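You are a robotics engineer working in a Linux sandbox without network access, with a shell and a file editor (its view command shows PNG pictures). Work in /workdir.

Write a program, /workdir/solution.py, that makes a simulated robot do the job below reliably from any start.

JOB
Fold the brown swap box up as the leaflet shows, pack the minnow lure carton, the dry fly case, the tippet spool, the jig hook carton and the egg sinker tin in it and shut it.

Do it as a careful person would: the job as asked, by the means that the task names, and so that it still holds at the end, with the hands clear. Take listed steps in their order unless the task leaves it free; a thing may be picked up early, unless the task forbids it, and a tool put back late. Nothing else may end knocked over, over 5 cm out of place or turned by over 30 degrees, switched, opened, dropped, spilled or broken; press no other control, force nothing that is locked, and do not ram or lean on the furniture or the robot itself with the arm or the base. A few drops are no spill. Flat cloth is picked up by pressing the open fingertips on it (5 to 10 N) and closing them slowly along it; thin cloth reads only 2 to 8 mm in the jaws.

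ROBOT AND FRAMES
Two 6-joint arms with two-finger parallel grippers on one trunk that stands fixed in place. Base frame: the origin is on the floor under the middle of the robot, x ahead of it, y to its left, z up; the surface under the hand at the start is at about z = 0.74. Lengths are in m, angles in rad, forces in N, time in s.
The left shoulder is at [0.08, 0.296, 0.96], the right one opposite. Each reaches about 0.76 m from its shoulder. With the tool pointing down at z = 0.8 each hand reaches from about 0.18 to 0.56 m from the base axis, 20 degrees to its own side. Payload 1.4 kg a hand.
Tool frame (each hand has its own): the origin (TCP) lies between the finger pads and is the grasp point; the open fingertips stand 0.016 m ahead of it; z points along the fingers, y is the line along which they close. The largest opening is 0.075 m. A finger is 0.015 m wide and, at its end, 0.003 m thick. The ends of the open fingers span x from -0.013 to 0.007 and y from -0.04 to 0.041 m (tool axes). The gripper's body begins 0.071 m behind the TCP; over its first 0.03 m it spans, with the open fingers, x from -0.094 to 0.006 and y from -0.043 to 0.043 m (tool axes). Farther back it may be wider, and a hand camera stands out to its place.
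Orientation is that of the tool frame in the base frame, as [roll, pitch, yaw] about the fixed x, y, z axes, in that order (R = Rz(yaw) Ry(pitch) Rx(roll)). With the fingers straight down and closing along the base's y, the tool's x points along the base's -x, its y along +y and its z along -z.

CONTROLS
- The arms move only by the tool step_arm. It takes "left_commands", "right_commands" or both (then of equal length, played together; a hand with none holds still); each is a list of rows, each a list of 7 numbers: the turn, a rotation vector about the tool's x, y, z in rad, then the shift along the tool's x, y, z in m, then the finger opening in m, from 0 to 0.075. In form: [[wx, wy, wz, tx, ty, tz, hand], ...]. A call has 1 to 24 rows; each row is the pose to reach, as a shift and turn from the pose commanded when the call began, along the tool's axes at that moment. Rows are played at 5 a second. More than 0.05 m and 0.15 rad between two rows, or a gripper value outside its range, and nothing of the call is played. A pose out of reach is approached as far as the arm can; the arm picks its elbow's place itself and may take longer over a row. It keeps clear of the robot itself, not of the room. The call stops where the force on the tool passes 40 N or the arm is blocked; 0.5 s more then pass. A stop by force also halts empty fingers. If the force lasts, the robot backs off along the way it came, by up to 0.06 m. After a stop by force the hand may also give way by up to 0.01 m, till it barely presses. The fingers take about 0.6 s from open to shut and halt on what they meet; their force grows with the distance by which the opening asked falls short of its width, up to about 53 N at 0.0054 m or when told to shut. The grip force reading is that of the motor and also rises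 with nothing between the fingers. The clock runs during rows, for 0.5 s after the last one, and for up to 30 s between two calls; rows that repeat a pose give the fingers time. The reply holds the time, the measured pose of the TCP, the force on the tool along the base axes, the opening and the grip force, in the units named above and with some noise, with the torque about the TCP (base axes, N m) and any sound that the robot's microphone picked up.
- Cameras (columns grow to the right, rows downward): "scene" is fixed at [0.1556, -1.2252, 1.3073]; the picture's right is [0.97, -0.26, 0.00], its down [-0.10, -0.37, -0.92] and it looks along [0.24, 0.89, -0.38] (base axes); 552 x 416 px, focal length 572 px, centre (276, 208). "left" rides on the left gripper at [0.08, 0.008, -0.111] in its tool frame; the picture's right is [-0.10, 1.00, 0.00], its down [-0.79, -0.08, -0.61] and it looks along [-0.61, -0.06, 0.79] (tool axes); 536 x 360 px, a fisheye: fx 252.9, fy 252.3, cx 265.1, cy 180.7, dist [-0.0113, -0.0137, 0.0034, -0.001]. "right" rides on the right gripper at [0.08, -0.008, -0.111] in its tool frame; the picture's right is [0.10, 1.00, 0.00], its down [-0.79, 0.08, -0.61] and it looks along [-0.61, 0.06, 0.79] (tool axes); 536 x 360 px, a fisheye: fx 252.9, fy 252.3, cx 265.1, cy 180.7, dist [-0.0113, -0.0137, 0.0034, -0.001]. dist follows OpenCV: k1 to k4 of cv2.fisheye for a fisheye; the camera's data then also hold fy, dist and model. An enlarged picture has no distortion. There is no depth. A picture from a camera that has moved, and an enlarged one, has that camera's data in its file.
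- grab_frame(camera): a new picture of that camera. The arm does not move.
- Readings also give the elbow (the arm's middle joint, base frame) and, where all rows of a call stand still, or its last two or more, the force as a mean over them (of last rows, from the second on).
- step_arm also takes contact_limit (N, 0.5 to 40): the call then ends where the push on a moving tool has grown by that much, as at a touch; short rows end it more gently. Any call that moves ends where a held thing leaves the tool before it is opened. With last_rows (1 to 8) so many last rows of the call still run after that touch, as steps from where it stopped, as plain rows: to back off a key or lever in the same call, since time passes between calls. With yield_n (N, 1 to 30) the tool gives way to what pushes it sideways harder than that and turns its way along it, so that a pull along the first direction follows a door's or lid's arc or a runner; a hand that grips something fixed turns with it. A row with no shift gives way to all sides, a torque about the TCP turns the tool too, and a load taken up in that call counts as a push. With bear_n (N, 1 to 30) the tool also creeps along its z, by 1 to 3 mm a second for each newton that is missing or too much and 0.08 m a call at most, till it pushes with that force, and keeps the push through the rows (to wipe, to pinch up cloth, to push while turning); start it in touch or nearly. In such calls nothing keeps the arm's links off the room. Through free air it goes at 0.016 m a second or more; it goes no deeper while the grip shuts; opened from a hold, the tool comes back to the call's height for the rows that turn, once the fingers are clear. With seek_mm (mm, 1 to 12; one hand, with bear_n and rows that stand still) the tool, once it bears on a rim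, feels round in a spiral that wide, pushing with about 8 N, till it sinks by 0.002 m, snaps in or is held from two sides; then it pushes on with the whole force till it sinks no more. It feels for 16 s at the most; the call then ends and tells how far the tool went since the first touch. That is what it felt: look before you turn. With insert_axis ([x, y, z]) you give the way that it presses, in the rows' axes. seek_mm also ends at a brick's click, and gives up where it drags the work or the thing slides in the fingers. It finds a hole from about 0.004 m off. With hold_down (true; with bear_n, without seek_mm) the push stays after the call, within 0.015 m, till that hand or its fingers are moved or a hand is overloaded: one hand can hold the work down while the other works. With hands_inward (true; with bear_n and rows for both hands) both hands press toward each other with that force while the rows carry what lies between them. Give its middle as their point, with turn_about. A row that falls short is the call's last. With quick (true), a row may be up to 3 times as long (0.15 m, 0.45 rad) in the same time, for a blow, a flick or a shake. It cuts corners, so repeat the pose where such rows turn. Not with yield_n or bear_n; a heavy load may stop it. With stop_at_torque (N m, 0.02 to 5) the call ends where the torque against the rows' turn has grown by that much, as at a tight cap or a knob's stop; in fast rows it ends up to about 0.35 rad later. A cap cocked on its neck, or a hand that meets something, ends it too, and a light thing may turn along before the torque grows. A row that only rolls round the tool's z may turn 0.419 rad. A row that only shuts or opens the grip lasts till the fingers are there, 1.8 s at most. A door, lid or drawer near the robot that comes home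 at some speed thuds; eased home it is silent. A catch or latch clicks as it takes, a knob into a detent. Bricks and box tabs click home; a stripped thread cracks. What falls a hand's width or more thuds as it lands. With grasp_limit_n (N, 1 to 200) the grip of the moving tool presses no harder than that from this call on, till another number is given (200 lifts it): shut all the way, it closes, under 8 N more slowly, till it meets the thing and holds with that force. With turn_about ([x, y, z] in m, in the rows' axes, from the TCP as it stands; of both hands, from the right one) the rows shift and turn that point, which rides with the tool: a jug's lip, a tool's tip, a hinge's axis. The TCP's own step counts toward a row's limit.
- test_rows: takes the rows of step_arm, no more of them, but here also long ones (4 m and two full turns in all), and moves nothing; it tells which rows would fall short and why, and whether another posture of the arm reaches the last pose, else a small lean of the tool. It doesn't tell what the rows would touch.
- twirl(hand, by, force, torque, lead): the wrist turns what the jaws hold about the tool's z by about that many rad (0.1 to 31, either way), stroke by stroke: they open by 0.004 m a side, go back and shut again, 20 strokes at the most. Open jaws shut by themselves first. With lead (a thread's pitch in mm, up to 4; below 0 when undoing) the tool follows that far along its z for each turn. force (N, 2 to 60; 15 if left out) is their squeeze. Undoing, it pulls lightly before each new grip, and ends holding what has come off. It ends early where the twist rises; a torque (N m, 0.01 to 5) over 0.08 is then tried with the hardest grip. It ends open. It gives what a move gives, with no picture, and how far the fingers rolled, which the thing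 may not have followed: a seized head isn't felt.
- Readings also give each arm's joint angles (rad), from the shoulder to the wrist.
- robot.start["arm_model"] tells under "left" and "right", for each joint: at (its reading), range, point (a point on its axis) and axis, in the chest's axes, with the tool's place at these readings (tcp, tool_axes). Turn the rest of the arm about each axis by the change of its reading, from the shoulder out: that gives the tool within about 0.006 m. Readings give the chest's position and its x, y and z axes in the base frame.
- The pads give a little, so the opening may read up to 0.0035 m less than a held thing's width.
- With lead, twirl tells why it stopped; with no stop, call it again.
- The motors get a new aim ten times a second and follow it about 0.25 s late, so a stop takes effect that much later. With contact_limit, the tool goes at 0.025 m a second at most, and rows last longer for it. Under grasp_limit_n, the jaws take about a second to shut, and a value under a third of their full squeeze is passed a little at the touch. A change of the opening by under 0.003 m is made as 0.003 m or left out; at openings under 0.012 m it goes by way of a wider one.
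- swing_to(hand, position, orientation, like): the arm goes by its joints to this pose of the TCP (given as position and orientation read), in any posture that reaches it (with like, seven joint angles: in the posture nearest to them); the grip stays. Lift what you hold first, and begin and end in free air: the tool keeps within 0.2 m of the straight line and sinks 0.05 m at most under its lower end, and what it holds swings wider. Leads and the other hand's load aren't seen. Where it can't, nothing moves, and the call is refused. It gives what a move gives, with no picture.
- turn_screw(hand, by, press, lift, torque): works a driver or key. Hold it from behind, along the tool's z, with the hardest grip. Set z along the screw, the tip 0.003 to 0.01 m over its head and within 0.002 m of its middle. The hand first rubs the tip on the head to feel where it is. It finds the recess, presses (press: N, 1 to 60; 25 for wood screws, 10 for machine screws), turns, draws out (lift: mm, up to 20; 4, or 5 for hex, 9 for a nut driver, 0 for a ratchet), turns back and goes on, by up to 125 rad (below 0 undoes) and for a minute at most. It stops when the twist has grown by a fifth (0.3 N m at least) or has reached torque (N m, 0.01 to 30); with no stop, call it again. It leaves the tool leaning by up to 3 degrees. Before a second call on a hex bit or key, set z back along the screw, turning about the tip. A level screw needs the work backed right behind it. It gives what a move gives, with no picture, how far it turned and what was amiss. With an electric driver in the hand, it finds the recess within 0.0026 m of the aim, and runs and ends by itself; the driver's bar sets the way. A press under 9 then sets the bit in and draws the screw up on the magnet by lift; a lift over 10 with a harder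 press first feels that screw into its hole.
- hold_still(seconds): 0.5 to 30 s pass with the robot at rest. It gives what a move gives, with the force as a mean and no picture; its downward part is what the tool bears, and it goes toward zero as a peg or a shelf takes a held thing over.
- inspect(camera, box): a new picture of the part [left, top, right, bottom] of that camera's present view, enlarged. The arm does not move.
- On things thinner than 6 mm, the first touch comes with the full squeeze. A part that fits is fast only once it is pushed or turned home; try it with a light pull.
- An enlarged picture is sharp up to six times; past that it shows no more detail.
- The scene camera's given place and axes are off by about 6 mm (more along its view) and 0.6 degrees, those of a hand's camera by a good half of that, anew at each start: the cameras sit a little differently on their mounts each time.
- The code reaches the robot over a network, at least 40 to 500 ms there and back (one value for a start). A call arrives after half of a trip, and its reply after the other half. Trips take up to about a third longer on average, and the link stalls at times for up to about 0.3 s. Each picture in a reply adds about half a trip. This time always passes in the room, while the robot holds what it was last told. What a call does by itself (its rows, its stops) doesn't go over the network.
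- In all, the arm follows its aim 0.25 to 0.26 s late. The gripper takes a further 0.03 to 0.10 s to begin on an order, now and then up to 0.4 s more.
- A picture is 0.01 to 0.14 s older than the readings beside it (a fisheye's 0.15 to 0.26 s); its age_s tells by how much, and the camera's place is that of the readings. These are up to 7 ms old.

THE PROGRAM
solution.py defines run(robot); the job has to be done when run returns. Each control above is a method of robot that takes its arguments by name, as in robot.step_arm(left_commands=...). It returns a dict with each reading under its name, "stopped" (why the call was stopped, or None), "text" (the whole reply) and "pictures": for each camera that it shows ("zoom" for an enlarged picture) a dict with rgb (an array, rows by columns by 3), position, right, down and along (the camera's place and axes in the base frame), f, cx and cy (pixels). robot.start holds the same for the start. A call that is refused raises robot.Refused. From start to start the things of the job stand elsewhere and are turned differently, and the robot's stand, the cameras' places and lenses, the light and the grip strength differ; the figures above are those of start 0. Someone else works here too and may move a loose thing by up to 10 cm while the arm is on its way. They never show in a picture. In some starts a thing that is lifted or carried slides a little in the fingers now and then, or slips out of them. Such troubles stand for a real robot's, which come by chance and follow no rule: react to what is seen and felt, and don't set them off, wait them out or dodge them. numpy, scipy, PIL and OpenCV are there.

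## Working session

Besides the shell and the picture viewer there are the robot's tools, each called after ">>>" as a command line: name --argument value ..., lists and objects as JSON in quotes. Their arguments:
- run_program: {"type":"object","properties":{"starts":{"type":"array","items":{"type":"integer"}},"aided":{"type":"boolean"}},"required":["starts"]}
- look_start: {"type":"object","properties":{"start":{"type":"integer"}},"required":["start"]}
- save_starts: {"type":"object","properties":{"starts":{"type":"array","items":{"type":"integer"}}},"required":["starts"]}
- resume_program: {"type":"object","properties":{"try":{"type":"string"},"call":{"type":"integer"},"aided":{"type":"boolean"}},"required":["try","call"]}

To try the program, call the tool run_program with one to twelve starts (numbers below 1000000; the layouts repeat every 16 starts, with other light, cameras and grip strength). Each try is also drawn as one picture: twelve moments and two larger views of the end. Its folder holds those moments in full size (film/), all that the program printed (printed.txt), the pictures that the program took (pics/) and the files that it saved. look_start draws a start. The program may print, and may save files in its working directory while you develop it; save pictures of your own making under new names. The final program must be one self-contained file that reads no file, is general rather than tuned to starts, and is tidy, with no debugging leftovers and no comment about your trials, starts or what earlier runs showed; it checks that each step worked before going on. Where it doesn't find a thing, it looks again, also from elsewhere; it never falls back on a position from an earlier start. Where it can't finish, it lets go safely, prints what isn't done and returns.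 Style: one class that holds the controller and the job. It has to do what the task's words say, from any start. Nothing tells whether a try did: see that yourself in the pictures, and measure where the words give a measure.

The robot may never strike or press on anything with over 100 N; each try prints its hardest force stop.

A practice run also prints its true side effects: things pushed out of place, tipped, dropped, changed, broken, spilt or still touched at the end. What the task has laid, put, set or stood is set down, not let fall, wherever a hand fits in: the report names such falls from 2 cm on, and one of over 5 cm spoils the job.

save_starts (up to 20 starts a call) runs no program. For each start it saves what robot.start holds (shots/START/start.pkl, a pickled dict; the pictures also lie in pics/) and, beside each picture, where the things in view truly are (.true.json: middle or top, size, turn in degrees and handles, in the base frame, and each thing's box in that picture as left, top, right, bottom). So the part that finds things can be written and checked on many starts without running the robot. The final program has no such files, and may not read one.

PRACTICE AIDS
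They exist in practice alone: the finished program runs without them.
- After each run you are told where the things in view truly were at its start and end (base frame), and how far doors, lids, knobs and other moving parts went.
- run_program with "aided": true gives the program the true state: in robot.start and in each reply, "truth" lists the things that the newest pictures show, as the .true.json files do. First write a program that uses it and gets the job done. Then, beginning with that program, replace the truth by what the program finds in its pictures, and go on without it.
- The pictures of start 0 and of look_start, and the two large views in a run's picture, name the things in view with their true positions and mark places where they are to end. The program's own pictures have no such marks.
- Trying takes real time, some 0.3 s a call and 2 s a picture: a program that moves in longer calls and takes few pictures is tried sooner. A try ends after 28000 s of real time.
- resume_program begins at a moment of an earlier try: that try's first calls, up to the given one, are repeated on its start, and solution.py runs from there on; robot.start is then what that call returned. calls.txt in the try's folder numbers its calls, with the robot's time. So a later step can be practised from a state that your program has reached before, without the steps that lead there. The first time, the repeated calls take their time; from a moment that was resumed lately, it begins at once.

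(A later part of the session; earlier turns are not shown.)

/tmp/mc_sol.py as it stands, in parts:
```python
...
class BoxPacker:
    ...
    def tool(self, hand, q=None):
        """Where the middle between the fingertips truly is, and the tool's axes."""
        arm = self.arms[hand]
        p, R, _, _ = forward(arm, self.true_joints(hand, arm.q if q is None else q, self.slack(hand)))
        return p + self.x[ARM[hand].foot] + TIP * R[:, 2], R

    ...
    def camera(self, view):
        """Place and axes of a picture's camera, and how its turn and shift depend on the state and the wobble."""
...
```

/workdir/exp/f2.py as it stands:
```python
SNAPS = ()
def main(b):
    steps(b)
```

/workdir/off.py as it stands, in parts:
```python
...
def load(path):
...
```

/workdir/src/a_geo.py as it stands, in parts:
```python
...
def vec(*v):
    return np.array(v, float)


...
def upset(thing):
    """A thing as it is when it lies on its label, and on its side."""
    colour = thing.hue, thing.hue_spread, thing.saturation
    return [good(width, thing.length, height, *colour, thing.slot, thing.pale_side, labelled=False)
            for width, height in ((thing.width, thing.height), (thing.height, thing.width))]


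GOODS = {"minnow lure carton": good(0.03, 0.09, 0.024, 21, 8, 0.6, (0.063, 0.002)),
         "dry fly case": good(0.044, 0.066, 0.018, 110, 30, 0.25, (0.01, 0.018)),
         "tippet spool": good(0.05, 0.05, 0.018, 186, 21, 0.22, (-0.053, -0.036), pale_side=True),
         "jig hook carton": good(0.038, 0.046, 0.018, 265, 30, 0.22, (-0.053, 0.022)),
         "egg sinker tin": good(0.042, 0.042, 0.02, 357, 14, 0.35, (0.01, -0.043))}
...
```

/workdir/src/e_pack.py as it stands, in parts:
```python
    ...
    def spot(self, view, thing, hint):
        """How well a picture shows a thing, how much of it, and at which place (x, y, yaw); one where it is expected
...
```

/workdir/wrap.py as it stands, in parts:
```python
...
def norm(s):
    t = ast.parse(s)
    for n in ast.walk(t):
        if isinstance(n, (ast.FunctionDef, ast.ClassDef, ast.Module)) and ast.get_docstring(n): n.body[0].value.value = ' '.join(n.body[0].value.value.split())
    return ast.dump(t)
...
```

```bash
cd /workdir && cat runs/072_start160001/printed.txt | tail -5; awk '/===== pack/,/===== shut/' runs/072_start160001/log.txt | grep -E "STOP|TROUBLE| grasp | laid | aside | astride |minnow" | cut -c1-200 | tail -75; ls runs/072_start160001/pics | tail -150 | tr '\n' ' '; cat mont.py; cat t61.py; cat off.py
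```

```text
  spot 946 l minnow 0.32  [201. 194.]
  spot 947 s minnow 0.53  [203. 189.]
  spot 950 l minnow 0.30  [206. 206.]
  spot 953 l minnow 0.41  [203. 210.]
  spot 956 l minnow 0.29  [170. 174.]
  spot 957 s minnow 0.51  [207. 209.]
  spot 960 l minnow 0.15  [ 37. -47.]
  spot 964 l minnow 0.27  [197. 198.]
  spot 968 l minnow 0.27  [201. 208.]
  spot 971 l minnow 0.66  [209. 196.]
  spot 975 l minnow 10.45  [206. 206.]
# 986 astride left t 1843.1 tip [209.2 196.5  16.8] miss [ 0.5  0.2 -0.2] [ 0.  -0.3  0.2] F [-3.5 -0.1  1.7] gap 0.0581 grip 0.0
# 987 grasp left t 1845.8 tip [205.4 191.   15.3] miss [-4.  -4.8  0.9] [ 0.   0.  -0.7] F [-2.6  1.8  1. ] gap 0.0211 grip 0.0
  spot 992 l minnow 0.24  [47.  1.]
  spot 995 l minnow 0.14  [52. 15.]
  spot 998 l minnow 0.40  [210. 187.]
  spot 999 s minnow 0.55  [202. 196.]
  spot 1002 l minnow 0.27  [169. 166.]
  spot 1005 l minnow 0.38  [204. 197.]
  spot 1008 l minnow 0.28  [200. 177.]
  spot 1009 s minnow 0.54  [202. 195.]
  spot 1012 l minnow 0.18  [ 38. -64.]
  spot 1016 l minnow 0.11  [184. 197.]
  spot 1020 l minnow 0.26  [164. 164.]
  spot 1023 l minnow 0.46  [219. 201.]
  spot 1024 s minnow 0.54  [203. 193.]
  spot 1027 l minnow 0.44  [207. 202.]
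  spot 1028 s minnow 0.54  [203. 193.]
  spot 1031 l minnow UPSET 0.024 0.91  [166. 169.]
  spot 1035 l minnow 0.41  [205. 208.]
  spot 1038 l minnow 0.24  [201. 193.]
  spot 1041 l minnow 0.48  [207. 180.]
  spot 1042 s minnow 0.54  [202. 193.]
  spot 1045 l minnow 0.27  [204. 197.]
  spot 1048 l minnow 0.37  [206. 196.]
  spot 1051 l minnow 0.31  [ 38. -37.]
  spot 1052 s minnow 0.53  [202. 194.]
  spot 1055 l minnow 0.19  [ 36. -65.]
  spot 1059 l minnow 0.10  [191. 199.]
  spot 1063 l minnow 0.26  [166. 164.]
  spot 1066 l minnow 0.49  [207. 195.]
  spot 1067 s minnow 0.54  [202. 186.]
  spot 1070 l minnow 0.44  [208. 202.]
  spot 1071 s minnow 0.54  [203. 196.]
  spot 1075 l minnow UPSET 0.024 0.89  [167. 168.]
  spot 1080 l minnow UPSET 0.024 10.36  [164. 157.]
# 1091 astride left t 2049.9 tip [167.5 168.8  21.8] miss [ 0.3  0.3 -0.2] [-0.1 -0.2 -0. ] F [ 8.2 -3.3  2.5] gap 0.0581 grip 0.1
# 1092 grasp left t 2052.7 tip [174.  163.9  21.1] miss [ 5.9 -5.4  4.1] [-0.7 -1.1 -0.1] F [-1.   1.2  1.8] gap 0.0279 grip 7.8
# 1093 STOP stopped in row 3 (left hand): the held thing left the tool; the commanded pose is now the 
  spot 1100 l minnow 0.24  [216. 205.]
  spot 1103 l minnow 0.35  [183. 155.]
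  spot 1106 l minnow 0.41  [219. 166.]
  spot 1107 s minnow 0.54  [214. 165.]
  spot 1110 l minnow 0.26  [186. 153.]
  spot 1113 l minnow 0.27  [214. 178.]
  spot 1116 l minnow 0.39  [219. 165.]
  spot 1117 s minnow 0.54  [214. 163.]
  spot 1120 l minnow 0.21  [ 38. -49.]
  spot 1124 l minnow 0.10  [199. 146.]
  spot 1128 l minnow 0.28  [182. 154.]
  spot 1131 l minnow 0.49  [223. 157.]
  spot 1132 s minnow 0.55  [214. 159.]
  spot 1135 l minnow 0.33  [218. 189.]
  spot 1136 s minnow 0.56  [214. 165.]
  spot 1139 l minnow 0.34  [183. 159.]
  spot 1141 l minnow UPSET 0.024 0.90  [182. 159.]
  remark TROUBLE RuntimeError('the left hand has no room to work')
  spot 1152 l minnow 0.28  [188. 145.]
  spot 1155 l minnow 0.37  [187. 151.]
  spot 1158 l minnow UPSET 0.024 0.90  [188. 152.]
  remark TROUBLE RuntimeError('the left hand has no room to work')
  spot 1176 l minnow 0.28  [188. 144.]
  spot 1179 l minnow 0.35  [188. 151.]
  spot 1182 l minnow UPSET 0.024 0.92  [189. 151.]
  remark TROUBLE RuntimeError('the left hand has no room to work')
628_right.json 628_right.png 634_zoom.json 634_zoom.png 636_right.json 636_right.png 643_zoom.json 643_zoom.png 645_right.json 645_right.png 646_zoom.json 646_zoom.png 648_right.json 648_right.png 658_zoom.json 658_zoom.png 660_left.json 660_left.png 662_left.json 662_left.png 665_left.json 665_left.png 668_left.json 668_left.png 669_zoom.json 669_zoom.png 672_left.json 672_left.png 675_left.json 675_left.png 679_left.json 679_left.png 695_left.json 695_left.png 698_left.json 698_left.png 702_left.json 702_left.png 703_zoom.json 703_zoom.png 706_left.json 706_left.png 709_left.json 709_left.png 712_left.json 712_left.png 713_zoom.json 713_zoom.png 716_left.json 716_left.png 720_left.json 720_left.png 724_left.json 724_left.png 727_left.json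 727_left.png 730_left.json 730_left.png 733_left.json 733_left.png 750_zoom.json 750_zoom.png 761_left.json 761_left.png 764_left.json 764_left.png 767_left.json 767_left.png 771_left.json 771_left.png 789_zoom.json 789_zoom.png 800_left.json 800_left.png 803_left.json 803_left.png 811_left.json 811_left.png 832_left.json 832_left.png 835_left.json 835_left.png 838_left.json 838_left.png 841_left.json 841_left.png 859_zoom.json 859_zoom.png 870_left.json 870_left.png 873_left.json 873_left.png 876_left.json 876_left.png 879_left.json 879_left.png 880_zoom.json 880_zoom.png 883_left.json 883_left.png 886_left.json 886_left.png 889_left.json 889_left.png 890_zoom.json 890_zoom.png 893_left.json 893_left.png 898_left.json 898_left.png 902_left.json 902_left.png 905_left.json 905_left.png 911_left.json 911_left.png 929_left.json 929_left.png 932_left.json 932_left.png 935_left.json 935_left.png 936_zoom.json 936_zoom.png 939_left.json 939_left.png 942_left.json 942_left.png 945_left.json 945_left.png 946_zoom.json 946_zoom.png 950_left.json 950_left.png 954_left.json 954_left.png 958_left.json 958_left.png 961_left.json 961_left.png 964_left.json 964_left.png 967_left.json 967_left.png 970_left.json 970_left.png 977_left.json 977_left.png 991_zoom.json 991_zoom.png import sys,cv2,numpy as np
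def mont(files,out,cols=4,scale=1.0,labels=None):
    ims=[cv2.imread(f) if isinstance(f,str) else f for f in files]
    ims=[cv2.resize(i,None,fx=scale,fy=scale,interpolation=cv2.INTER_AREA if scale<1 else cv2.INTER_CUBIC) for i in ims]
    h=max(i.shape[0] for i in ims); w=max(i.shape[1] for i in ims)
    rows=(len(ims)+cols-1)//cols
    M=np.zeros((rows*h,cols*w,3),np.uint8)
    for k,i in enumerate(ims):
        r,c=divmod(k,cols); M[r*h:r*h+i.shape[0],c*w:c*w+i.shape[1]]=i
        lab=labels[k] if labels else (files[k].split('/')[-1] if isinstance(files[k],str) else str(k))
        cv2.putText(M,lab,(c*w+3,r*h+14),0,0.5,(0,0,0),3);cv2.putText(M,lab,(c*w+3,r*h+14),0,0.5,(0,255,255),1)
    cv2.imwrite(out,M)
if __name__=='__main__':
    mont(sys.argv[4:],sys.argv[1],int(sys.argv[2]),float(sys.argv[3]))
from off import *
import json
b,views,T,fresh,d=load(sorted(glob.glob('runs/071_start731211/g_*.pkl'))[-1]); b.home=d['home']; b.x[SCENE]=0
for n in (752,755,758,765,768,787,791,795):
    f='runs/070_start731211/pics/%d_left'%n
    pic=json.load(open(f+'.json')); pic['rgb']=np.ascontiguousarray(cv2.imread(f+'.png')[:,:,::-1])
    v=SimpleNamespace(camera='scene',pic=pic,rgb=pic['rgb'].astype(np.float32),hidden=views[0].hidden*0,wobble=np.zeros(6))
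    s,sh,p=b.spot(v,GOODS['tippet spool'],vec(.4,.1,0)); print(n,'%.2f %.2f'%(s,sh),p[:2].round(3))
"""offline replay of saved looks"""
import pickle, glob, sys, re
src = ''.join(open('src/%s.py' % k).read() for k in ('a_geo', 'b_core', 'c_fold', 'd_lid', 'e_pack'))
exec(src)
CHECK = None
import builtins
_h = open('dev/harness.py').read().replace("open('log.txt', 'w')", "sys.stdout")
exec(_h); exec(open('dev/common.py').read())
def load(path):
    d = pickle.load(open(path, 'rb'))
    b = BoxPacker.__new__(BoxPacker)
    b.x, b.P, b.arms = d['x'].copy(), d['P'].copy(), d['arms']
    views = []
    for v in d['views']:
        v = SimpleNamespace(**v); v.rgb = v.pic['rgb'].astype(np.float32); v.wobble = np.zeros(6); views.append(v)
    T = {TN[k]: t['now'] for k, t in d['truth'].items() if k in TN}
    fresh = {TN[k] for k, t in d['truth'].items() if k in TN and t['n'] >= d['n'] - 3}
    return b, views, T, fresh, d
def doubtful(b):
    return [k for k, v in zip(NAMES, np.diag(b.P)[FOLDS]) if v > math.radians(4) ** 2]
```

```bash
cd /workdir && P=runs/072_start160001/pics; ls $P | grep -E '^1[0-9]{3}' | grep png | tr '\n' ' '; python3 mont.py v/m160001.jpg 3 1.0 $P/695_left.png $P/698_left.png $P/702_left.png $P/706_left.png $P/720_left.png $P/724_left.png $P/727_left.png $P/911_left.png $P/935_left.png; ls runs/072_start160001 | head -50 | tr '\n' ' '; ls runs/072_start160001 | wc -l; grep -n "def spotted" -A22 dev/*.py exp/f2.py
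```

```text
1000_left.png 1003_left.png 1007_left.png 1010_left.png 1011_zoom.png 1014_left.png 1017_left.png 1020_left.png 1021_zoom.png 1024_left.png 1028_left.png 1032_left.png 1035_left.png 1039_left.png 1056_left.png 1060_left.png 1063_left.png 1064_zoom.png 1067_left.png 1070_left.png 1073_left.png 1074_zoom.png 1077_left.png 1081_left.png 1085_left.png 1088_left.png 1089_zoom.png 1092_left.png 1093_zoom.png 1096_left.png 1100_left.png 1103_left.png 1106_left.png 1107_zoom.png 1111_left.png 1114_left.png 1117_left.png 1118_zoom.png 1121_left.png 1125_left.png 1129_left.png 1132_left.png 1133_zoom.png 1136_left.png 1137_zoom.png 1141_left.png 1146_left.png 1166_left.png 1170_left.png 1173_left.png 1174_zoom.png 1177_left.png 1180_left.png 1183_left.png 1184_zoom.png 1187_left.png 1191_left.png 1195_left.png 1198_left.png 1199_zoom.png 1202_left.png 1203_zoom.png 1206_left.png 1208_left.png 1211_zoom.png 1213_right.png 1215_zoom.png 1217_left.png 1219_left.png 1223_left.png 1226_left.png 1227_zoom.png 1230_left.png 1233_left.png 1236_zoom.png 1238_right.png 1240_zoom.png 1242_left.png 1244_left.png 1247_left.png 1250_left.png 1251_zoom.png 1254_left.png 1257_left.png calls.txt ck_find.pkl ck_fold_back.pkl ck_fold_ears.pkl ck_fold_front.pkl ck_fold_sides.pkl ck_fold_wings.pkl film film.png g_0102.pkl g_0105.pkl g_0108.pkl g_0109.pkl g_0112.pkl g_0605.pkl g_0608.pkl g_0611.pkl g_0612.pkl g_0615.pkl g_0618.pkl g_0622.pkl g_0638.pkl g_0641.pkl g_0644.pkl g_0645.pkl g_0648.pkl g_0651.pkl g_0654.pkl g_0655.pkl g_0658.pkl g_0662.pkl g_0666.pkl g_0669.pkl g_0672.pkl g_0675.pkl g_0702.pkl g_0705.pkl g_0708.pkl g_0712.pkl g_0740.pkl g_0743.pkl g_0751.pkl g_0772.pkl g_0775.pkl g_0778.pkl g_0781.pkl g_0809.pkl g_0812.pkl g_0815.pkl g_0818.pkl 364
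```

View /workdir/v/m160001.jpg

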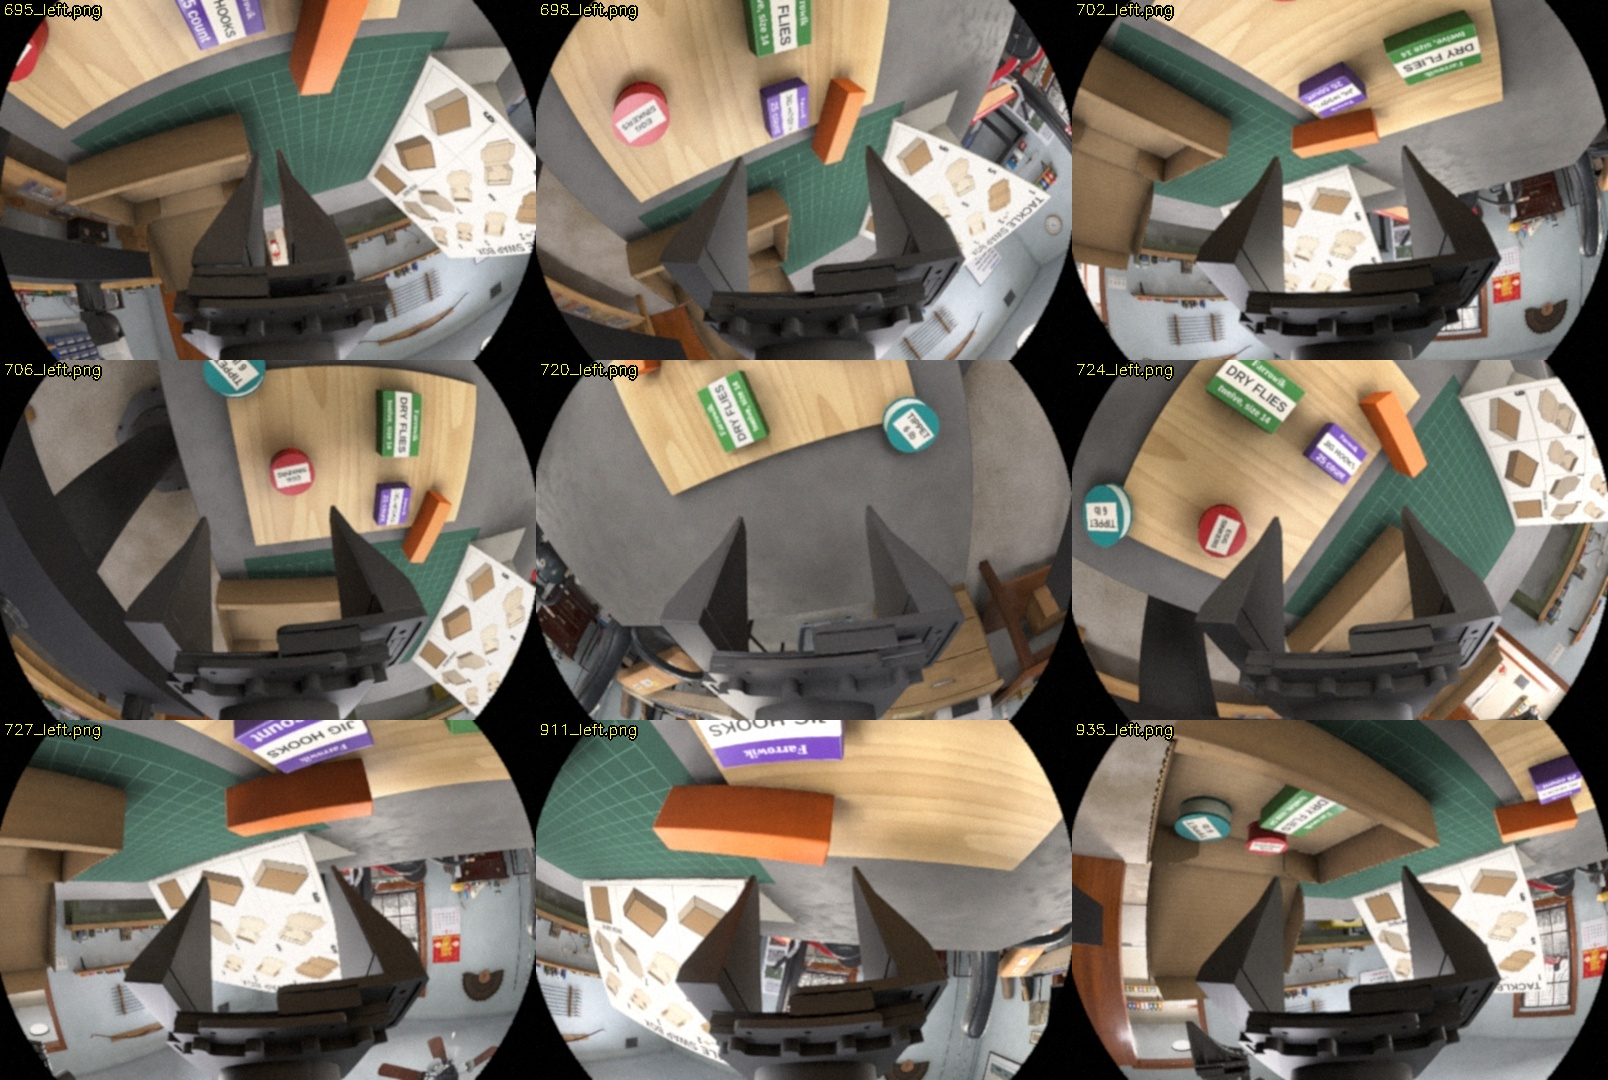

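```bash
cd /workdir && grep -n "spotted" -A16 dev/common.py exp/f2.py | head -60; cat exp/f2.py; cat mkck.py; cat > t62.py <<'EOF'
from off import *
from multiprocessing import Pool
name='minnow lure carton'
def one(f):
    b,views,T,fresh,d=load(f); b.home=d['home']
    v=views[0]; out=f[-8:-4]+' '+v.camera[0]
    hint=vec(.565,-.01,-100)
    for sh in [GOODS[name]]+upset(GOODS[name]):
        s,share,p=b.spot(v,sh,hint); out+='  | %.2f %.2f %s'%(s,share,np.r_[p[:2]*1000,p[2]].round())
    out+='  d %.2f'%np.linalg.norm(p[:2]-b.tool('left')[0][:2])
    eye=b.camera(v)[0]; out+=' elev %.0f'%math.degrees(math.atan2(eye[2]-.76,np.linalg.norm(eye[:2]-p[:2])))
    return out
fs=[f for f in sorted(glob.glob('runs/072_start160001/g_*.pkl')) if int(f[-8:-4])>630]
with Pool(8) as p:
    for o in p.map(one,fs): print(o)
EOF
nproc; OMP_NUM_THREADS=1 python3 t62.py
```

```text
dev/common.py:25:def _spotted(s, view, name, score, place, thing):
dev/common.py-26-    view = view or LASTV[0]
dev/common.py-27-    if not hasattr(view, 'saved'):
dev/common.py-28-        view.saved = True
dev/common.py-29-        pickle.dump(dict(views=[{k: v for k, v in view.__dict__.items() if k not in ('rgb', 'edges')}], x=s.x, P=s.P, truth=s.robot.truth, n=s.robot.n, arms=s.arms, home=s.home), open('g_%04d.pkl' % s.robot.n, 'wb'))
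dev/common.py-30-    t = s.robot.truth.get(name)
dev/common.py-31-    err = '' if place is None or not t else '%s %.0f' % (((place[:2] - t['centre'][:2]) * 1e3).round(), 0 if GOODS[name].round else (place[2] - t['yaw']) % 180 - 90)
dev/common.py-32-    log('  spot', s.robot.n, view.camera[0], name[:6] + ('' if thing.labelled else ' UPSET %.3f' % thing.height), '%.2f' % score, err, '' if place is None or not s.calibrated else (s.local(vec(*place[:2], 0))[:2] * 1e3).round())
dev/common.py:33:Dev.spotted = _spotted
SNAPS = ()
def main(b):
    steps(b)
"""mkck.py RUNDIR N [laid initials]: checkpoint from a saved goods view"""
from off import *
d=pickle.load(open(sys.argv[1]+'/ck_fold_wings.pkl','rb')); g=pickle.load(open(sys.argv[1]+'/g_%04d.pkl'%int(sys.argv[2]),'rb'))
for k in ('x','P','arms','n','truth'): d[k]=g[k]
d['laid']={n:vec(*t.slot,0) for n,t in GOODS.items() if len(sys.argv)>3 and n[0] in sys.argv[3]}
pickle.dump(d,open('/tmp/ck.pkl','wb'))
2
0638 l  | 0.57 0.17 [ 552.    3. -111.]  | 0.52 0.60 [576.  -7. -40.]  | 0.52 0.60 [574.  -3. -40.]  d 0.08 elev 52
0641 l  | 0.39 1.00 [550.   5. -88.]  | 0.64 1.00 [554. -16. -18.]  | 0.62 1.00 [555.   0. -18.]  d 0.07 elev 41
0644 l  | 0.33 1.00 [537.  26.  66.]  | 0.69 1.00 [559. -16. -24.]  | 0.68 1.00 [551. -13. -24.]  d 0.07 elev 33
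0645 s  | 0.56 1.00 [ 552.  -10. -121.]  | 0.65 0.60 [551. -81. -25.]  | 0.70 0.60 [549. -92. -25.]  d 0.13 elev 28
0648 l  | 0.43 1.00 [550.   6. -95.]  | 0.60 1.00 [565. -20. -28.]  | 0.60 1.00 [557.  -6. -18.]  d 0.18 elev 44
0651 l  | 0.36 1.00 [535.  18.  65.]  | 0.66 1.00 [561. -18. -26.]  | 0.66 1.00 [548. -21. -11.]  d 0.08 elev 40
0654 l  | 0.38 1.00 [552.   6. -98.]  | 0.67 0.80 [563. -14. -32.]  | 0.60 0.91 [551.  -3. -14.]  d 0.09 elev 34
0655 s  | 0.56 1.00 [ 552.  -10. -121.]  | 0.67 0.60 [551. -81. -25.]  | 0.71 0.60 [549. -92. -25.]  d 0.18 elev 28
0658 l  | 0.10 0.00 [ 549.  -26. -121.]  | 0.10 0.00 [ 549.  -26. -121.]  | 0.10 0.00 [ 549.  -26. -121.]  d 0.15 elev 45
0662 l  | 0.26 0.10 [569. -19. -26.]  | 0.27 0.10 [570. -20. -26.]  | 0.27 0.10 [569. -19. -23.]  d 0.22 elev 50
0666 l  | 0.45 1.00 [551.   5. -91.]  | 0.61 1.00 [566. -20. -18.]  | 0.55 1.00 [554. -11. -16.]  d 0.08 elev 54
0669 l  | 0.58 1.00 [ 616.   -2. -100.]  | 0.80 1.00 [577. -26. -10.]  | 0.61 1.00 [551.   4.  32.]  d 0.05 elev 32
0672 l  | 0.50 0.70 [547.  28. -80.]  | 0.27 0.70 [553.   4. -79.]  | 0.29 0.00 [594. -22.  16.]  d 0.15 elev 27
0675 l  | 0.36 0.00 [585. -70.  -4.]  | 0.15 0.00 [617. -73.  88.]  | 0.16 0.00 [617. -71.  88.]  d 0.20 elev 16
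0702 l  | 0.10 0.00 [ 549.  -26. -121.]  | 0.10 0.00 [ 549.  -26. -121.]  | 0.10 0.00 [ 549.  -26. -121.]  d 0.20 elev 48
0705 l  | 0.16 0.00 [573.   5. -98.]  | 0.16 0.00 [573.   5. -98.]  | 0.17 0.00 [610.  -3.  74.]  d 0.29 elev 30
0708 l  | 0.39 1.00 [537.   6.  54.]  | 0.65 1.00 [557. -18. -20.]  | 0.63 1.00 [552.   2. -16.]  d 0.25 elev 22
0712 l  | 0.45 1.00 [617. -11.  68.]  | 0.72 1.00 [570. -27. -32.]  | 0.64 1.00 [554.   7. -16.]  d 0.24 elev 15
0740 l  | 0.10 0.00 [ 549.  -26. -121.]  | 0.10 0.00 [ 549.  -26. -121.]  | 0.10 0.00 [ 549.  -26. -121.]  d 0.29 elev 32
0743 l  | 0.41 1.00 [544.  13. -74.]  | 0.40 1.00 [563.  10. -14.]  | 0.51 1.00 [557.  10. -16.]  d 0.03 elev 43
0751 l  | 0.45 0.76 [534.  21.  72.]  | 0.39 0.50 [562.  15. -18.]  | 0.39 0.50 [560.  23. -15.]  d 0.05 elev 34
0772 l  | 0.40 1.00 [551.   6. -90.]  | 0.60 1.00 [556.  -9. -15.]  | 0.60 1.00 [557.  -2. -18.]  d 0.06 elev 43
0775 l  | 0.34 0.10 [577. -28. -16.]  | 0.68 0.45 [567. -21. -38.]  | 0.65 1.00 [560. -13. -35.]  d 0.17 elev 41
0778 l  | 0.36 1.00 [534.  -2.  60.]  | 0.67 1.00 [569. -21. -30.]  | 0.61 1.00 [556.  -7. -16.]  d 0.16 elev 27
0781 l  | 0.46 1.00 [612. -20.  60.]  | 0.71 1.00 [572. -26. -32.]  | 0.65 1.00 [556.  -1. -16.]  d 0.16 elev 19
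0809 l  | 0.29 0.40 [ 405. -238.   56.]  | 0.10 0.00 [ 549.  -26. -121.]  | 0.10 0.00 [ 549.  -26. -121.]  d 0.26 elev 36
0812 l  | 0.24 0.30 [ 516.  -44. -104.]  | 0.80 1.00 [551. -20. -16.]  | 0.80 1.00 [548. -19. -16.]  d 0.07 elev 53
0815 l  | 0.41 0.70 [529.  -2. -96.]  | 0.65 1.00 [554. -18. -19.]  | 0.63 1.00 [553.  -1. -18.]  d 0.07 elev 32
0818 l  | 0.34 1.00 [529. -18.  56.]  | 0.70 1.00 [559. -18. -22.]  | 0.68 1.00 [552. -15. -22.]  d 0.08 elev 35
0819 s  | 0.48 1.00 [551. -13.  58.]  | 0.63 0.60 [551. -83. -24.]  | 0.69 0.60 [548. -95. -25.]  d 0.14 elev 28
0822 l  | 0.38 1.00 [549.   4. -90.]  | 0.61 1.00 [564. -19. -30.]  | 0.61 1.00 [556.  -7. -16.]  d 0.19 elev 44
0825 l  | 0.42 1.00 [533.  11.  77.]  | 0.70 1.00 [556. -16. -20.]  | 0.70 1.00 [550. -14. -18.]  d 0.06 elev 38
0828 l  | 0.42 1.00 [549.   6. -91.]  | 0.67 0.85 [564. -16. -34.]  | 0.62 1.00 [549.  -8. -36.]  d 0.09 elev 34
0829 s  | 0.58 1.00 [ 551.  -12. -120.]  | 0.62 0.60 [551. -83. -24.]  | 0.68 0.60 [548. -95. -26.]  d 0.18 elev 28
0832 l  | 0.21 0.12 [ 409. -231.   74.]  | 0.10 0.00 [ 549.  -26. -121.]  | 0.10 0.00 [ 549.  -26. -121.]  d 0.15 elev 45
0836 l  | 0.26 0.10 [562. -16. -30.]  | 0.27 0.10 [572. -23. -25.]  | 0.27 0.10 [570. -21. -25.]  d 0.22 elev 51
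0840 l  | 0.38 1.00 [549.   8. -96.]  | 0.61 1.00 [565. -21. -18.]  | 0.55 1.00 [556.  -3. -20.]  d 0.09 elev 55
0843 l  | 0.58 1.00 [ 614.   -1. -100.]  | 0.85 1.00 [576. -25. -10.]  | 0.61 1.00 [552.   4.  34.]  d 0.06 elev 33
0849 l  | 0.43 1.00 [613.   4. -87.]  | 0.71 1.00 [556. -22. -18.]  | 0.68 1.00 [548. -22. -16.]  d 0.07 elev 39
0867 l  | 0.18 0.02 [ 414. -233.   79.]  | 0.10 0.00 [ 549.  -26. -121.]  | 0.10 0.00 [ 549.  -26. -121.]  d 0.19 elev 51
0870 l  | 0.16 0.70 [ 349. -175. -100.]  | 0.10 0.00 [ 549.  -26. -121.]  | 0.11 0.70 [ 347. -166. -100.]  d 0.08 elev 33
0873 l  | 0.49 1.00 [614. -68.  72.]  | 0.81 0.90 [559. -23. -14.]  | 0.79 0.90 [546. -19. -14.]  d 0.18 elev 23
0874 s  | 0.44 1.00 [537. -30.  64.]  | 0.61 0.58 [545. -85. -24.]  | 0.68 0.58 [542. -96. -25.]  d 0.15 elev 29
0877 l  | 0.36 0.90 [522.  -5.  76.]  | 0.64 1.00 [556. -15. -38.]  | 0.62 1.00 [551. -10. -18.]  d 0.18 elev 45
0880 l  | 0.43 1.00 [530.  13.  75.]  | 0.73 1.00 [552. -16. -20.]  | 0.74 1.00 [544. -12. -18.]  d 0.05 elev 33
0883 l  | 0.36 1.00 [551.   6. -97.]  | 0.67 1.00 [559. -17. -34.]  | 0.63 1.00 [548.  -5. -19.]  d 0.09 elev 34
0884 s  | 0.44 1.00 [541. -20.  64.]  | 0.61 0.57 [545. -85. -24.]  | 0.68 0.60 [542. -95. -25.]  d 0.18 elev 29
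0887 l  | 0.16 0.19 [ 411. -238.   62.]  | 0.10 0.00 [ 549.  -26. -121.]  | 0.10 0.00 [ 549.  -26. -121.]  d 0.15 elev 45
0891 l  | 0.30 0.00 [ 578.    4. -116.]  | 0.30 0.00 [ 578.    4. -116.]  | 0.27 0.00 [570. -25. -30.]  d 0.22 elev 50
0895 l  | 0.36 1.00 [546.  11.  74.]  | 0.61 1.00 [560. -25. -20.]  | 0.55 1.00 [548. -14. -15.]  d 0.08 elev 55
0898 l  | 0.56 1.00 [ 609.   -4. -100.]  | 0.81 1.00 [571. -25. -10.]  | 0.60 1.00 [543.   3.  37.]  d 0.06 elev 35
0901 l  | 0.41 1.00 [541.  12. -76.]  | 0.37 1.00 [566.   7. -20.]  | 0.37 1.00 [554.   7. -16.]  d 0.04 elev 43
0904 l  | 0.36 1.00 [543.   9. -68.]  | 0.58 1.00 [553.  -1. -16.]  | 0.60 1.00 [554.   5. -18.]  d 0.04 elev 42
0907 l  | 0.43 1.00 [542.   9. -79.]  | 0.26 1.00 [570. -32. -14.]  | 0.28 0.88 [567. -32. -14.]  d 0.06 elev 36
0914 l  | 0.42 0.80 [540.  20. -81.]  | 0.27 0.30 [572. -28. -15.]  | 0.29 0.30 [570. -26. -14.]  d 0.07 elev 26
0937 l  | 0.15 0.43 [ 414. -237.   64.]  | 0.10 0.00 [ 549.  -26. -121.]  | 0.10 0.00 [ 442. -321.  -39.]  d 0.21 elev 26
0940 l  | 0.27 1.00 [569. -29. -14.]  | 0.76 1.00 [546. -23. -18.]  | 0.76 1.00 [544. -21. -18.]  d 0.07 elev 54
0943 l  | 0.27 1.00 [571. -25. -15.]  | 0.66 1.00 [550. -17. -20.]  | 0.64 1.00 [548.  -1. -18.]  d 0.07 elev 32
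0946 l  | 0.31 1.00 [602. -37.  74.]  | 0.71 1.00 [553. -20. -20.]  | 0.70 1.00 [542. -11. -29.]  d 0.04 elev 27
0947 s  | 0.45 1.00 [600. -45.  81.]  | 0.61 0.56 [545. -86. -23.]  | 0.67 0.59 [542. -96. -25.]  d 0.13 elev 29
0950 l  | 0.25 1.00 [574. -29. -16.]  | 0.65 1.00 [551. -20. -18.]  | 0.63 1.00 [552.  -8. -18.]  d 0.18 elev 45
0953 l  | 0.41 1.00 [609.   0. -94.]  | 0.75 1.00 [552. -23. -11.]  | 0.74 1.00 [543. -22. -15.]  d 0.07 elev 32
0956 l  | 0.29 0.60 [572. -29. -16.]  | 0.68 0.83 [559. -19. -34.]  | 0.61 0.93 [549.  -7. -16.]  d 0.09 elev 34
0957 s  | 0.45 1.00 [600. -46.  78.]  | 0.62 0.55 [545. -86. -23.]  | 0.67 0.59 [542. -96. -25.]  d 0.17 elev 29
0960 l  | 0.22 0.00 [ 404. -249.   50.]  | 0.10 0.00 [ 549.  -26. -121.]  | 0.10 0.00 [ 549.  -26. -121.]  d 0.15 elev 45
0964 l  | 0.30 0.00 [ 576.    4. -116.]  | 0.30 0.00 [ 576.    4. -116.]  | 0.28 0.00 [569. -25. -30.]  d 0.22 elev 50
0968 l  | 0.27 1.00 [571. -27. -16.]  | 0.62 1.00 [560. -23. -21.]  | 0.58 1.00 [549. -10. -16.]  d 0.07 elev 43
0971 l  | 0.56 1.00 [ 608.   -4. -101.]  | 0.85 1.00 [572. -28. -11.]  | 0.66 1.00 [561. -17.  -6.]  d 0.03 elev 28
0975 l  | 0.33 1.00 [569. -29. -16.]  | 0.71 1.00 [567. -28. -25.]  | 0.59 1.00 [557. -26. -31.]  d 0.05 elev 35
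0992 l  | 0.20 1.00 [ 395. -180.  -12.]  | 0.12 1.00 [ 395. -180.  -12.]  | 0.12 0.00 [ 411. -288.  -82.]  d 0.11 elev 25
0995 l  | 0.14 0.00 [ 417. -244.   57.]  | 0.10 0.00 [ 549.  -26. -121.]  | 0.10 0.00 [ 549.  -26. -121.]  d 0.20 elev 34
0998 l  | 0.40 1.00 [615. -25.  52.]  | 0.74 1.00 [566. -32. -23.]  | 0.68 1.00 [547. -23. -41.]  d 0.19 elev 23
0999 s  | 0.48 1.00 [598. -46.  75.]  | 0.46 0.80 [545. -70.  -8.]  | 0.47 0.80 [543. -81.  -5.]  d 0.16 elev 28
1002 l  | 0.27 1.00 [570. -39. -22.]  | 0.70 1.00 [559. -30. -42.]  | 0.70 0.94 [551. -24. -40.]  d 0.19 elev 43
1005 l  | 0.25 1.00 [ 570.   -6. -106.]  | 0.72 1.00 [550. -22. -34.]  | 0.70 1.00 [538. -26. -32.]  d 0.08 elev 32
1008 l  | 0.26 0.70 [569. -38. -30.]  | 0.71 0.91 [551. -26. -40.]  | 0.70 0.96 [543. -19. -37.]  d 0.10 elev 33
1009 s  | 0.46 1.00 [598. -45.  80.]  | 0.45 0.80 [545. -70.  -8.]  | 0.44 0.80 [542. -81.  -8.]  d 0.16 elev 28
1012 l  | 0.17 0.01 [ 407. -245.   58.]  | 0.10 0.00 [ 549.  -26. -121.]  | 0.10 0.00 [ 549.  -26. -121.]  d 0.15 elev 45
1016 l  | 0.11 0.00 [ 561.    3. -110.]  | 0.11 0.00 [ 561.    3. -110.]  | 0.11 0.00 [553.  -2. -95.]  d 0.20 elev 55
1020 l  | 0.26 1.00 [566. -41. -22.]  | 0.62 1.00 [550. -16. -25.]  | 0.63 1.00 [549. -13. -24.]  d 0.07 elev 43
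1023 l  | 0.39 1.00 [583. -11. -34.]  | 0.76 1.00 [571. -37. -42.]  | 0.71 1.00 [559. -25. -50.]  d 0.02 elev 27
1024 s  | 0.45 1.00 [597. -46.  78.]  | 0.57 1.00 [553. -44. -18.]  | 0.56 1.00 [551. -51. -15.]  d 0.01 elev 27
1027 l  | 0.34 1.00 [613. -12. -94.]  | 0.74 1.00 [559. -37. -18.]  | 0.68 1.00 [551. -35. -21.]  d 0.21 elev 34
1028 s  | 0.47 1.00 [597. -46.  78.]  | 0.46 0.80 [546. -70. -10.]  | 0.47 0.80 [543. -81.  -6.]  d 0.20 elev 28
1031 l  | 0.37 1.00 [565. -34. -25.]  | 0.91 1.00 [565. -34. -25.]  | 0.82 1.00 [561. -34. -26.]  d 0.09 elev 42
1035 l  | 0.41 0.80 [609.  -3.  72.]  | 0.25 0.60 [590.  33. -22.]  | 0.27 0.60 [588.  40. -19.]  d 0.08 elev 63
1038 l  | 0.24 1.00 [565. -41. -26.]  | 0.64 1.00 [551. -24. -49.]  | 0.63 1.00 [551.  -2. -34.]  d 0.07 elev 32
1041 l  | 0.49 1.00 [610. -28.  58.]  | 0.74 1.00 [569. -37. -38.]  | 0.73 1.00 [543. -21. -42.]  d 0.06 elev 26
1042 s  | 0.45 1.00 [598. -45.  80.]  | 0.45 0.80 [545. -70. -11.]  | 0.44 0.80 [542. -81.  -6.]  d 0.12 elev 28
1045 l  | 0.26 1.00 [570. -39. -22.]  | 0.70 1.00 [553. -26. -40.]  | 0.70 1.00 [547. -21. -41.]  d 0.19 elev 44
1048 l  | 0.29 1.00 [570.   2. -36.]  | 0.73 1.00 [551. -25. -34.]  | 0.73 1.00 [543. -20. -34.]  d 0.07 elev 32
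1051 l  | 0.32 0.10 [ 411. -216.   80.]  | 0.71 1.00 [551. -25. -39.]  | 0.71 1.00 [544. -20. -40.]  d 0.10 elev 33
1052 s  | 0.44 1.00 [597. -46.  78.]  | 0.45 0.80 [545. -70.  -8.]  | 0.44 0.80 [541. -80. -10.]  d 0.16 elev 28
1055 l  | 0.21 0.04 [ 403. -250.   50.]  | 0.10 0.00 [ 549.  -26. -121.]  | 0.10 0.00 [ 549.  -26. -121.]  d 0.15 elev 45
1059 l  | 0.11 0.00 [ 562.   -2. -101.]  | 0.11 0.00 [ 562.   -2. -101.]  | 0.11 0.00 [573.  -5. -82.]  d 0.21 elev 52
1063 l  | 0.26 1.00 [565. -41. -22.]  | 0.62 1.00 [550. -18. -26.]  | 0.63 1.00 [549. -14. -25.]  d 0.07 elev 43
1066 l  | 0.41 1.00 [583.  -9. -34.]  | 0.78 1.00 [570. -36. -41.]  | 0.70 1.00 [557. -23. -50.]  d 0.02 elev 28
1067 s  | 0.45 1.00 [597. -46.  76.]  | 0.54 1.00 [555. -39. -19.]  | 0.52 1.00 [551. -47. -24.]  d 0.02 elev 27
1070 l  | 0.34 1.00 [613.  -9.  88.]  | 0.73 1.00 [557. -34. -19.]  | 0.68 1.00 [549. -32. -21.]  d 0.21 elev 34
1071 s  | 0.48 1.00 [598. -45.  80.]  | 0.46 0.80 [545. -70.  -8.]  | 0.44 1.00 [547. -60.  -9.]  d 0.20 elev 28
1075 l  | 0.35 1.00 [567. -35. -25.]  | 0.89 1.00 [567. -35. -25.]  | 0.80 1.00 [563. -35. -26.]  d 0.10 elev 41
1080 l  | 0.33 1.00 [613.   4.  71.]  | 0.28 1.00 [578.  27. -12.]  | 0.25 1.00 [555. -40. -26.]  d 0.01 elev 27
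1100 l  | 0.29 1.00 [ 555.    6. -100.]  | 0.31 1.00 [ 554.    3. -100.]  | 0.31 1.00 [551. -13. -97.]  d 0.03 elev 44
1103 l  | 0.27 1.00 [584. -52. -24.]  | 0.68 1.00 [561. -32. -44.]  | 0.68 1.00 [557. -28. -42.]  d 0.08 elev 35
1106 l  | 0.42 1.00 [618. -44.  60.]  | 0.78 1.00 [584. -50. -33.]  | 0.73 1.00 [552. -34. -35.]  d 0.06 elev 28
1107 s  | 0.44 1.00 [613. -45.  80.]  | 0.45 0.70 [557. -75. -11.]  | 0.39 0.90 [557. -70. -13.]  d 0.09 elev 28
1110 l  | 0.26 1.00 [584. -53. -22.]  | 0.70 1.00 [563. -36. -40.]  | 0.69 1.00 [558. -33. -40.]  d 0.20 elev 42
1113 l  | 0.26 1.00 [561. -37. -31.]  | 0.76 1.00 [561. -37. -31.]  | 0.75 1.00 [552. -31. -31.]  d 0.06 elev 33
1116 l  | 0.28 0.70 [586. -53. -26.]  | 0.71 0.74 [563. -36. -38.]  | 0.70 0.80 [554. -29. -38.]  d 0.12 elev 31
1117 s  | 0.44 1.00 [613. -47.  77.]  | 0.45 0.70 [557. -75. -11.]  | 0.39 0.60 [553. -94.  -6.]  d 0.18 elev 28
1120 l  | 0.17 0.02 [ 407. -233.   76.]  | 0.10 0.00 [ 549.  -26. -121.]  | 0.10 0.00 [ 549.  -26. -121.]  d 0.15 elev 45
1124 l  | 0.11 0.00 [576.   6. -90.]  | 0.11 0.00 [576.   6. -90.]  | 0.11 0.00 [572.   3. -85.]  d 0.20 elev 53
1128 l  | 0.28 1.00 [584. -53. -20.]  | 0.63 1.00 [561. -40. -24.]  | 0.62 1.00 [562. -22. -24.]  d 0.06 elev 45
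1131 l  | 0.45 1.00 [589. -23. -28.]  | 0.76 1.00 [ 567.  -13. -113.]  | 0.74 1.00 [ 553.   -5. -112.]  d 0.04 elev 31
1132 s  | 0.45 1.00 [621. -20.  72.]  | 0.48 0.96 [562. -60. -12.]  | 0.49 1.00 [560. -49. -22.]  d 0.01 elev 27
1135 l  | 0.33 1.00 [622. -22.  85.]  | 0.76 1.00 [568. -44. -22.]  | 0.69 1.00 [559. -40. -22.]  d 0.21 elev 34
1136 s  | 0.46 1.00 [613. -45.  81.]  | 0.45 0.81 [559. -67. -12.]  | 0.39 0.70 [554. -86.  -8.]  d 0.20 elev 28
1139 l  | 0.34 1.00 [581. -47. -26.]  | 0.84 1.00 [580. -47. -20.]  | 0.74 1.00 [574. -45. -16.]  d 0.09 elev 40
1141 l  | 0.35 1.00 [580. -46. -26.]  | 0.90 1.00 [580. -46. -26.]  | 0.88 1.00 [577. -46. -24.]  d 0.09 elev 40
1152 l  | 0.26 1.00 [613. -15. -82.]  | 0.62 1.00 [559. -17. -36.]  | 0.63 1.00 [555. -11. -34.]  d 0.48 elev 33
1155 l  | 0.27 1.00 [586. -53. -26.]  | 0.69 1.00 [563. -34. -44.]  | 0.69 1.00 [557. -29. -42.]  d 0.07 elev 32
1158 l  | 0.46 0.00 [ 408. -211.  -88.]  | 0.77 1.00 [584. -48. -34.]  | 0.73 1.00 [555. -18. -42.]  d 0.04 elev 26
1159 s  | 0.46 1.00 [613. -48.  76.]  | 0.44 0.72 [557. -78. -11.]  | 0.25 0.10 [ 533. -125.  -41.]  d 0.12 elev 29
1162 l  | 0.26 1.00 [586. -53. -22.]  | 0.70 1.00 [567. -38. -40.]  | 0.70 1.00 [562. -34. -40.]  d 0.20 elev 42
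1165 l  | 0.37 0.00 [603. -62. -76.]  | 0.48 0.00 [554. -65. -74.]  | 0.57 0.25 [515. -72.  86.]  d 0.17 elev 30
1176 l  | 0.26 1.00 [612. -15. -86.]  | 0.62 1.00 [557. -17. -34.]  | 0.63 1.00 [554. -11. -35.]  d 0.48 elev 34
1179 l  | 0.31 1.00 [621. -34.  64.]  | 0.70 1.00 [561. -33. -42.]  | 0.70 1.00 [555. -27. -42.]  d 0.08 elev 31
1182 l  | 0.40 0.00 [ 408. -208.  -89.]  | 0.81 1.00 [584. -50. -30.]  | 0.73 1.00 [554. -18. -44.]  d 0.03 elev 25
1183 s  | 0.46 1.00 [613. -46. -99.]  | 0.44 0.80 [559. -70. -13.]  | 0.39 0.90 [556. -73. -10.]  d 0.07 elev 28
1186 l  | 0.26 1.00 [584. -52. -22.]  | 0.70 1.00 [564. -35. -40.]  | 0.70 1.00 [559. -31. -40.]  d 0.20 elev 42
1189 l  | 0.27 0.13 [546. -43.  -6.]  | 0.60 0.00 [529. -75. -86.]  | 0.59 0.00 [518. -74. -88.]  d 0.18 elev 30
```

```bash
cd /workdir && grep -n "def oversee" -A28 src/b_core.py; grep -n "def approach" -A32 src/b_core.py; grep -n "def first_fit" -A22 src/b_core.py; grep -n "def room\|def margin\|def obstacles\|def fit_path\|def clear" src/*.py
```

```text
782:    def oversee(self, hand, point, least, turn=0, tilt=0, sway=0):
783-        """Go to the nearest pose in free air, from some distance on, in which a hand's camera has a point between
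784-        the open fingers. Tells whether there is one."""
785-        room, (x, y, _) = self.surroundings(hand), point - self.arms[hand].points[0]
786-        for distance in least + np.arange(0, 0.13, 0.02):
787-            steep = max(tilt, np.clip((math.hypot(x, y) + 0.5 * distance - 0.48) / 0.0045, 0, 50))
788-            R = rz(math.degrees(math.atan2(y, x))) @ ry(-steep) @ rx(sway) @ rz(turn) @ DOWN
789-            q, reach = self.solve(hand, point - distance * R[:, 2], R)
790-            if reach > 0.03 and room(q, OPEN) > 0.03:
791-                try:
792-                    self.swing(hand, pose(point - distance * R[:, 2], R, OPEN))
793-                    return True
794-                except RuntimeError:
795-                    pass
796-        return False
797-
798-    def survey(self, hand):
799-        """After a mishap, find the box and its doubtful creases again from above."""
800-        self.relax(3, *(name for name in NAMES[1:] if self.angle(name) > 3))
801-        self.oversee(hand, self.world((0, -0.03, 0.03)), 0.15)
802-        self.look(hand, **self.doubts())
803-
804-    def calibrate(self, hand):
805-        """Learn an arm's errors from pictures of the blank in several postures."""
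806-        def agrees(place=None):
807-            agree, count = self.fit_box(view, 0.7, place)
808-            return agree >= max(30, 0.7 * count)
809-
810-        if hand in self.calibrated:
411:    def approach(self, hand, paths, look=None, enough=0.0):
412-        """Go to the start of the first fitting path and look from there, till things are where they were thought to be.
413-        Gives the path as it is then."""
414-        def begins_here(path):
415-            shift, turn = np.linalg.norm(path[0].p - start.p), np.linalg.norm(unrot(path[0].R.T @ start.R))
416-            return max(shift / 0.12, turn) < 0.1 + 0.05 * attempt
417-
418-        poses = self.first_fit(hand, paths(), enough)
419-        for attempt in range(5):
420-            start = poses[0]
421-            self.swing(hand, start)
422-            (look or self.look)(hand)
423-            options = list(paths())
424-            poses = self.first_fit(hand, options, enough)
425-            spare, close = self.best_fit(hand, filter(begins_here, options), enough)
426-            if spare > min(enough, self.best_fit(hand, [poses])[0]) - 0.005:
427-                self.come_back(hand, close[0])
428-                return close
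429-        raise RuntimeError("things do not keep still")
430-
431-    # ------------------------------------------------------------------ pictures
432-
433-    def shoot(self, hand):
434-        arm = self.arms[hand]
435-        self.send({hand: [(arm.q_sent, arm.grip)]})
436-        return self.view(hand, self.robot.grab_frame(camera=hand)["pictures"][hand])
437-
438-    def zoom(self, point, half):
439-        """An enlarged scene picture of the room around a point."""
440-        pic = self.scene
441-        Q = (point - pic["position"]) @ np.c_[pic["right"], pic["down"], pic["along"]]
442-        middle, size = project(pic, Q), vec(1, 0.75) * half * pic["f"] / Q[2]
443-        box = np.clip([middle - size, middle + size], 0, pic["rgb"].shape[1::-1]).astype(int).ravel().tolist()
343:    def first_fit(self, hand, paths, enough=0.0):
344-        spare, poses = self.best_fit(hand, paths, enough)
345-        if spare < -0.014:
346-            raise RuntimeError("the %s hand has no room to work" % hand)
347-        self.remark("fit", hand, round(spare, 3))
348-        return poses
349-
350-    @staticmethod
351-    def route(nodes, room, margin):
352-        """The shortest free way from the first to the second of some joint angles, by way of the others."""
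353-        def leg_rows(i, j):
354-            count = 2 + int(np.abs(nodes[i] - nodes[j]).max() / 0.1)
355-            return [*np.linspace(nodes[i], nodes[j], count)[1:], nodes[j]]
356-
357-        def free(i, j):
358-            span = np.abs(nodes[i] - nodes[j]).max()
359-            return all(room(nodes[i] + (nodes[j] - nodes[i]) * t) >
360-                       min(margin, needs[i] + 0.04 * t * span, needs[j] + 0.04 * (1 - t) * span)
361-                       for t in np.linspace(0, 1, 3 + int(span / 0.04))[1:-1])
362-
363-        needs, checked = [min(margin, room(q) - 0.003) for q in nodes], set()
364-        cost = np.linalg.norm((np.array(nodes)[:, None] - nodes) * (1, 1, 1, 0.5, 0.5, 0.3), axis=2) + 0.05
365-        while True:
src/b_core.py:310:        def room(q, gap, give=0):
src/e_pack.py:134:    def clearance(self, name, points):
src/e_pack.py:180:        def room(shift):
```

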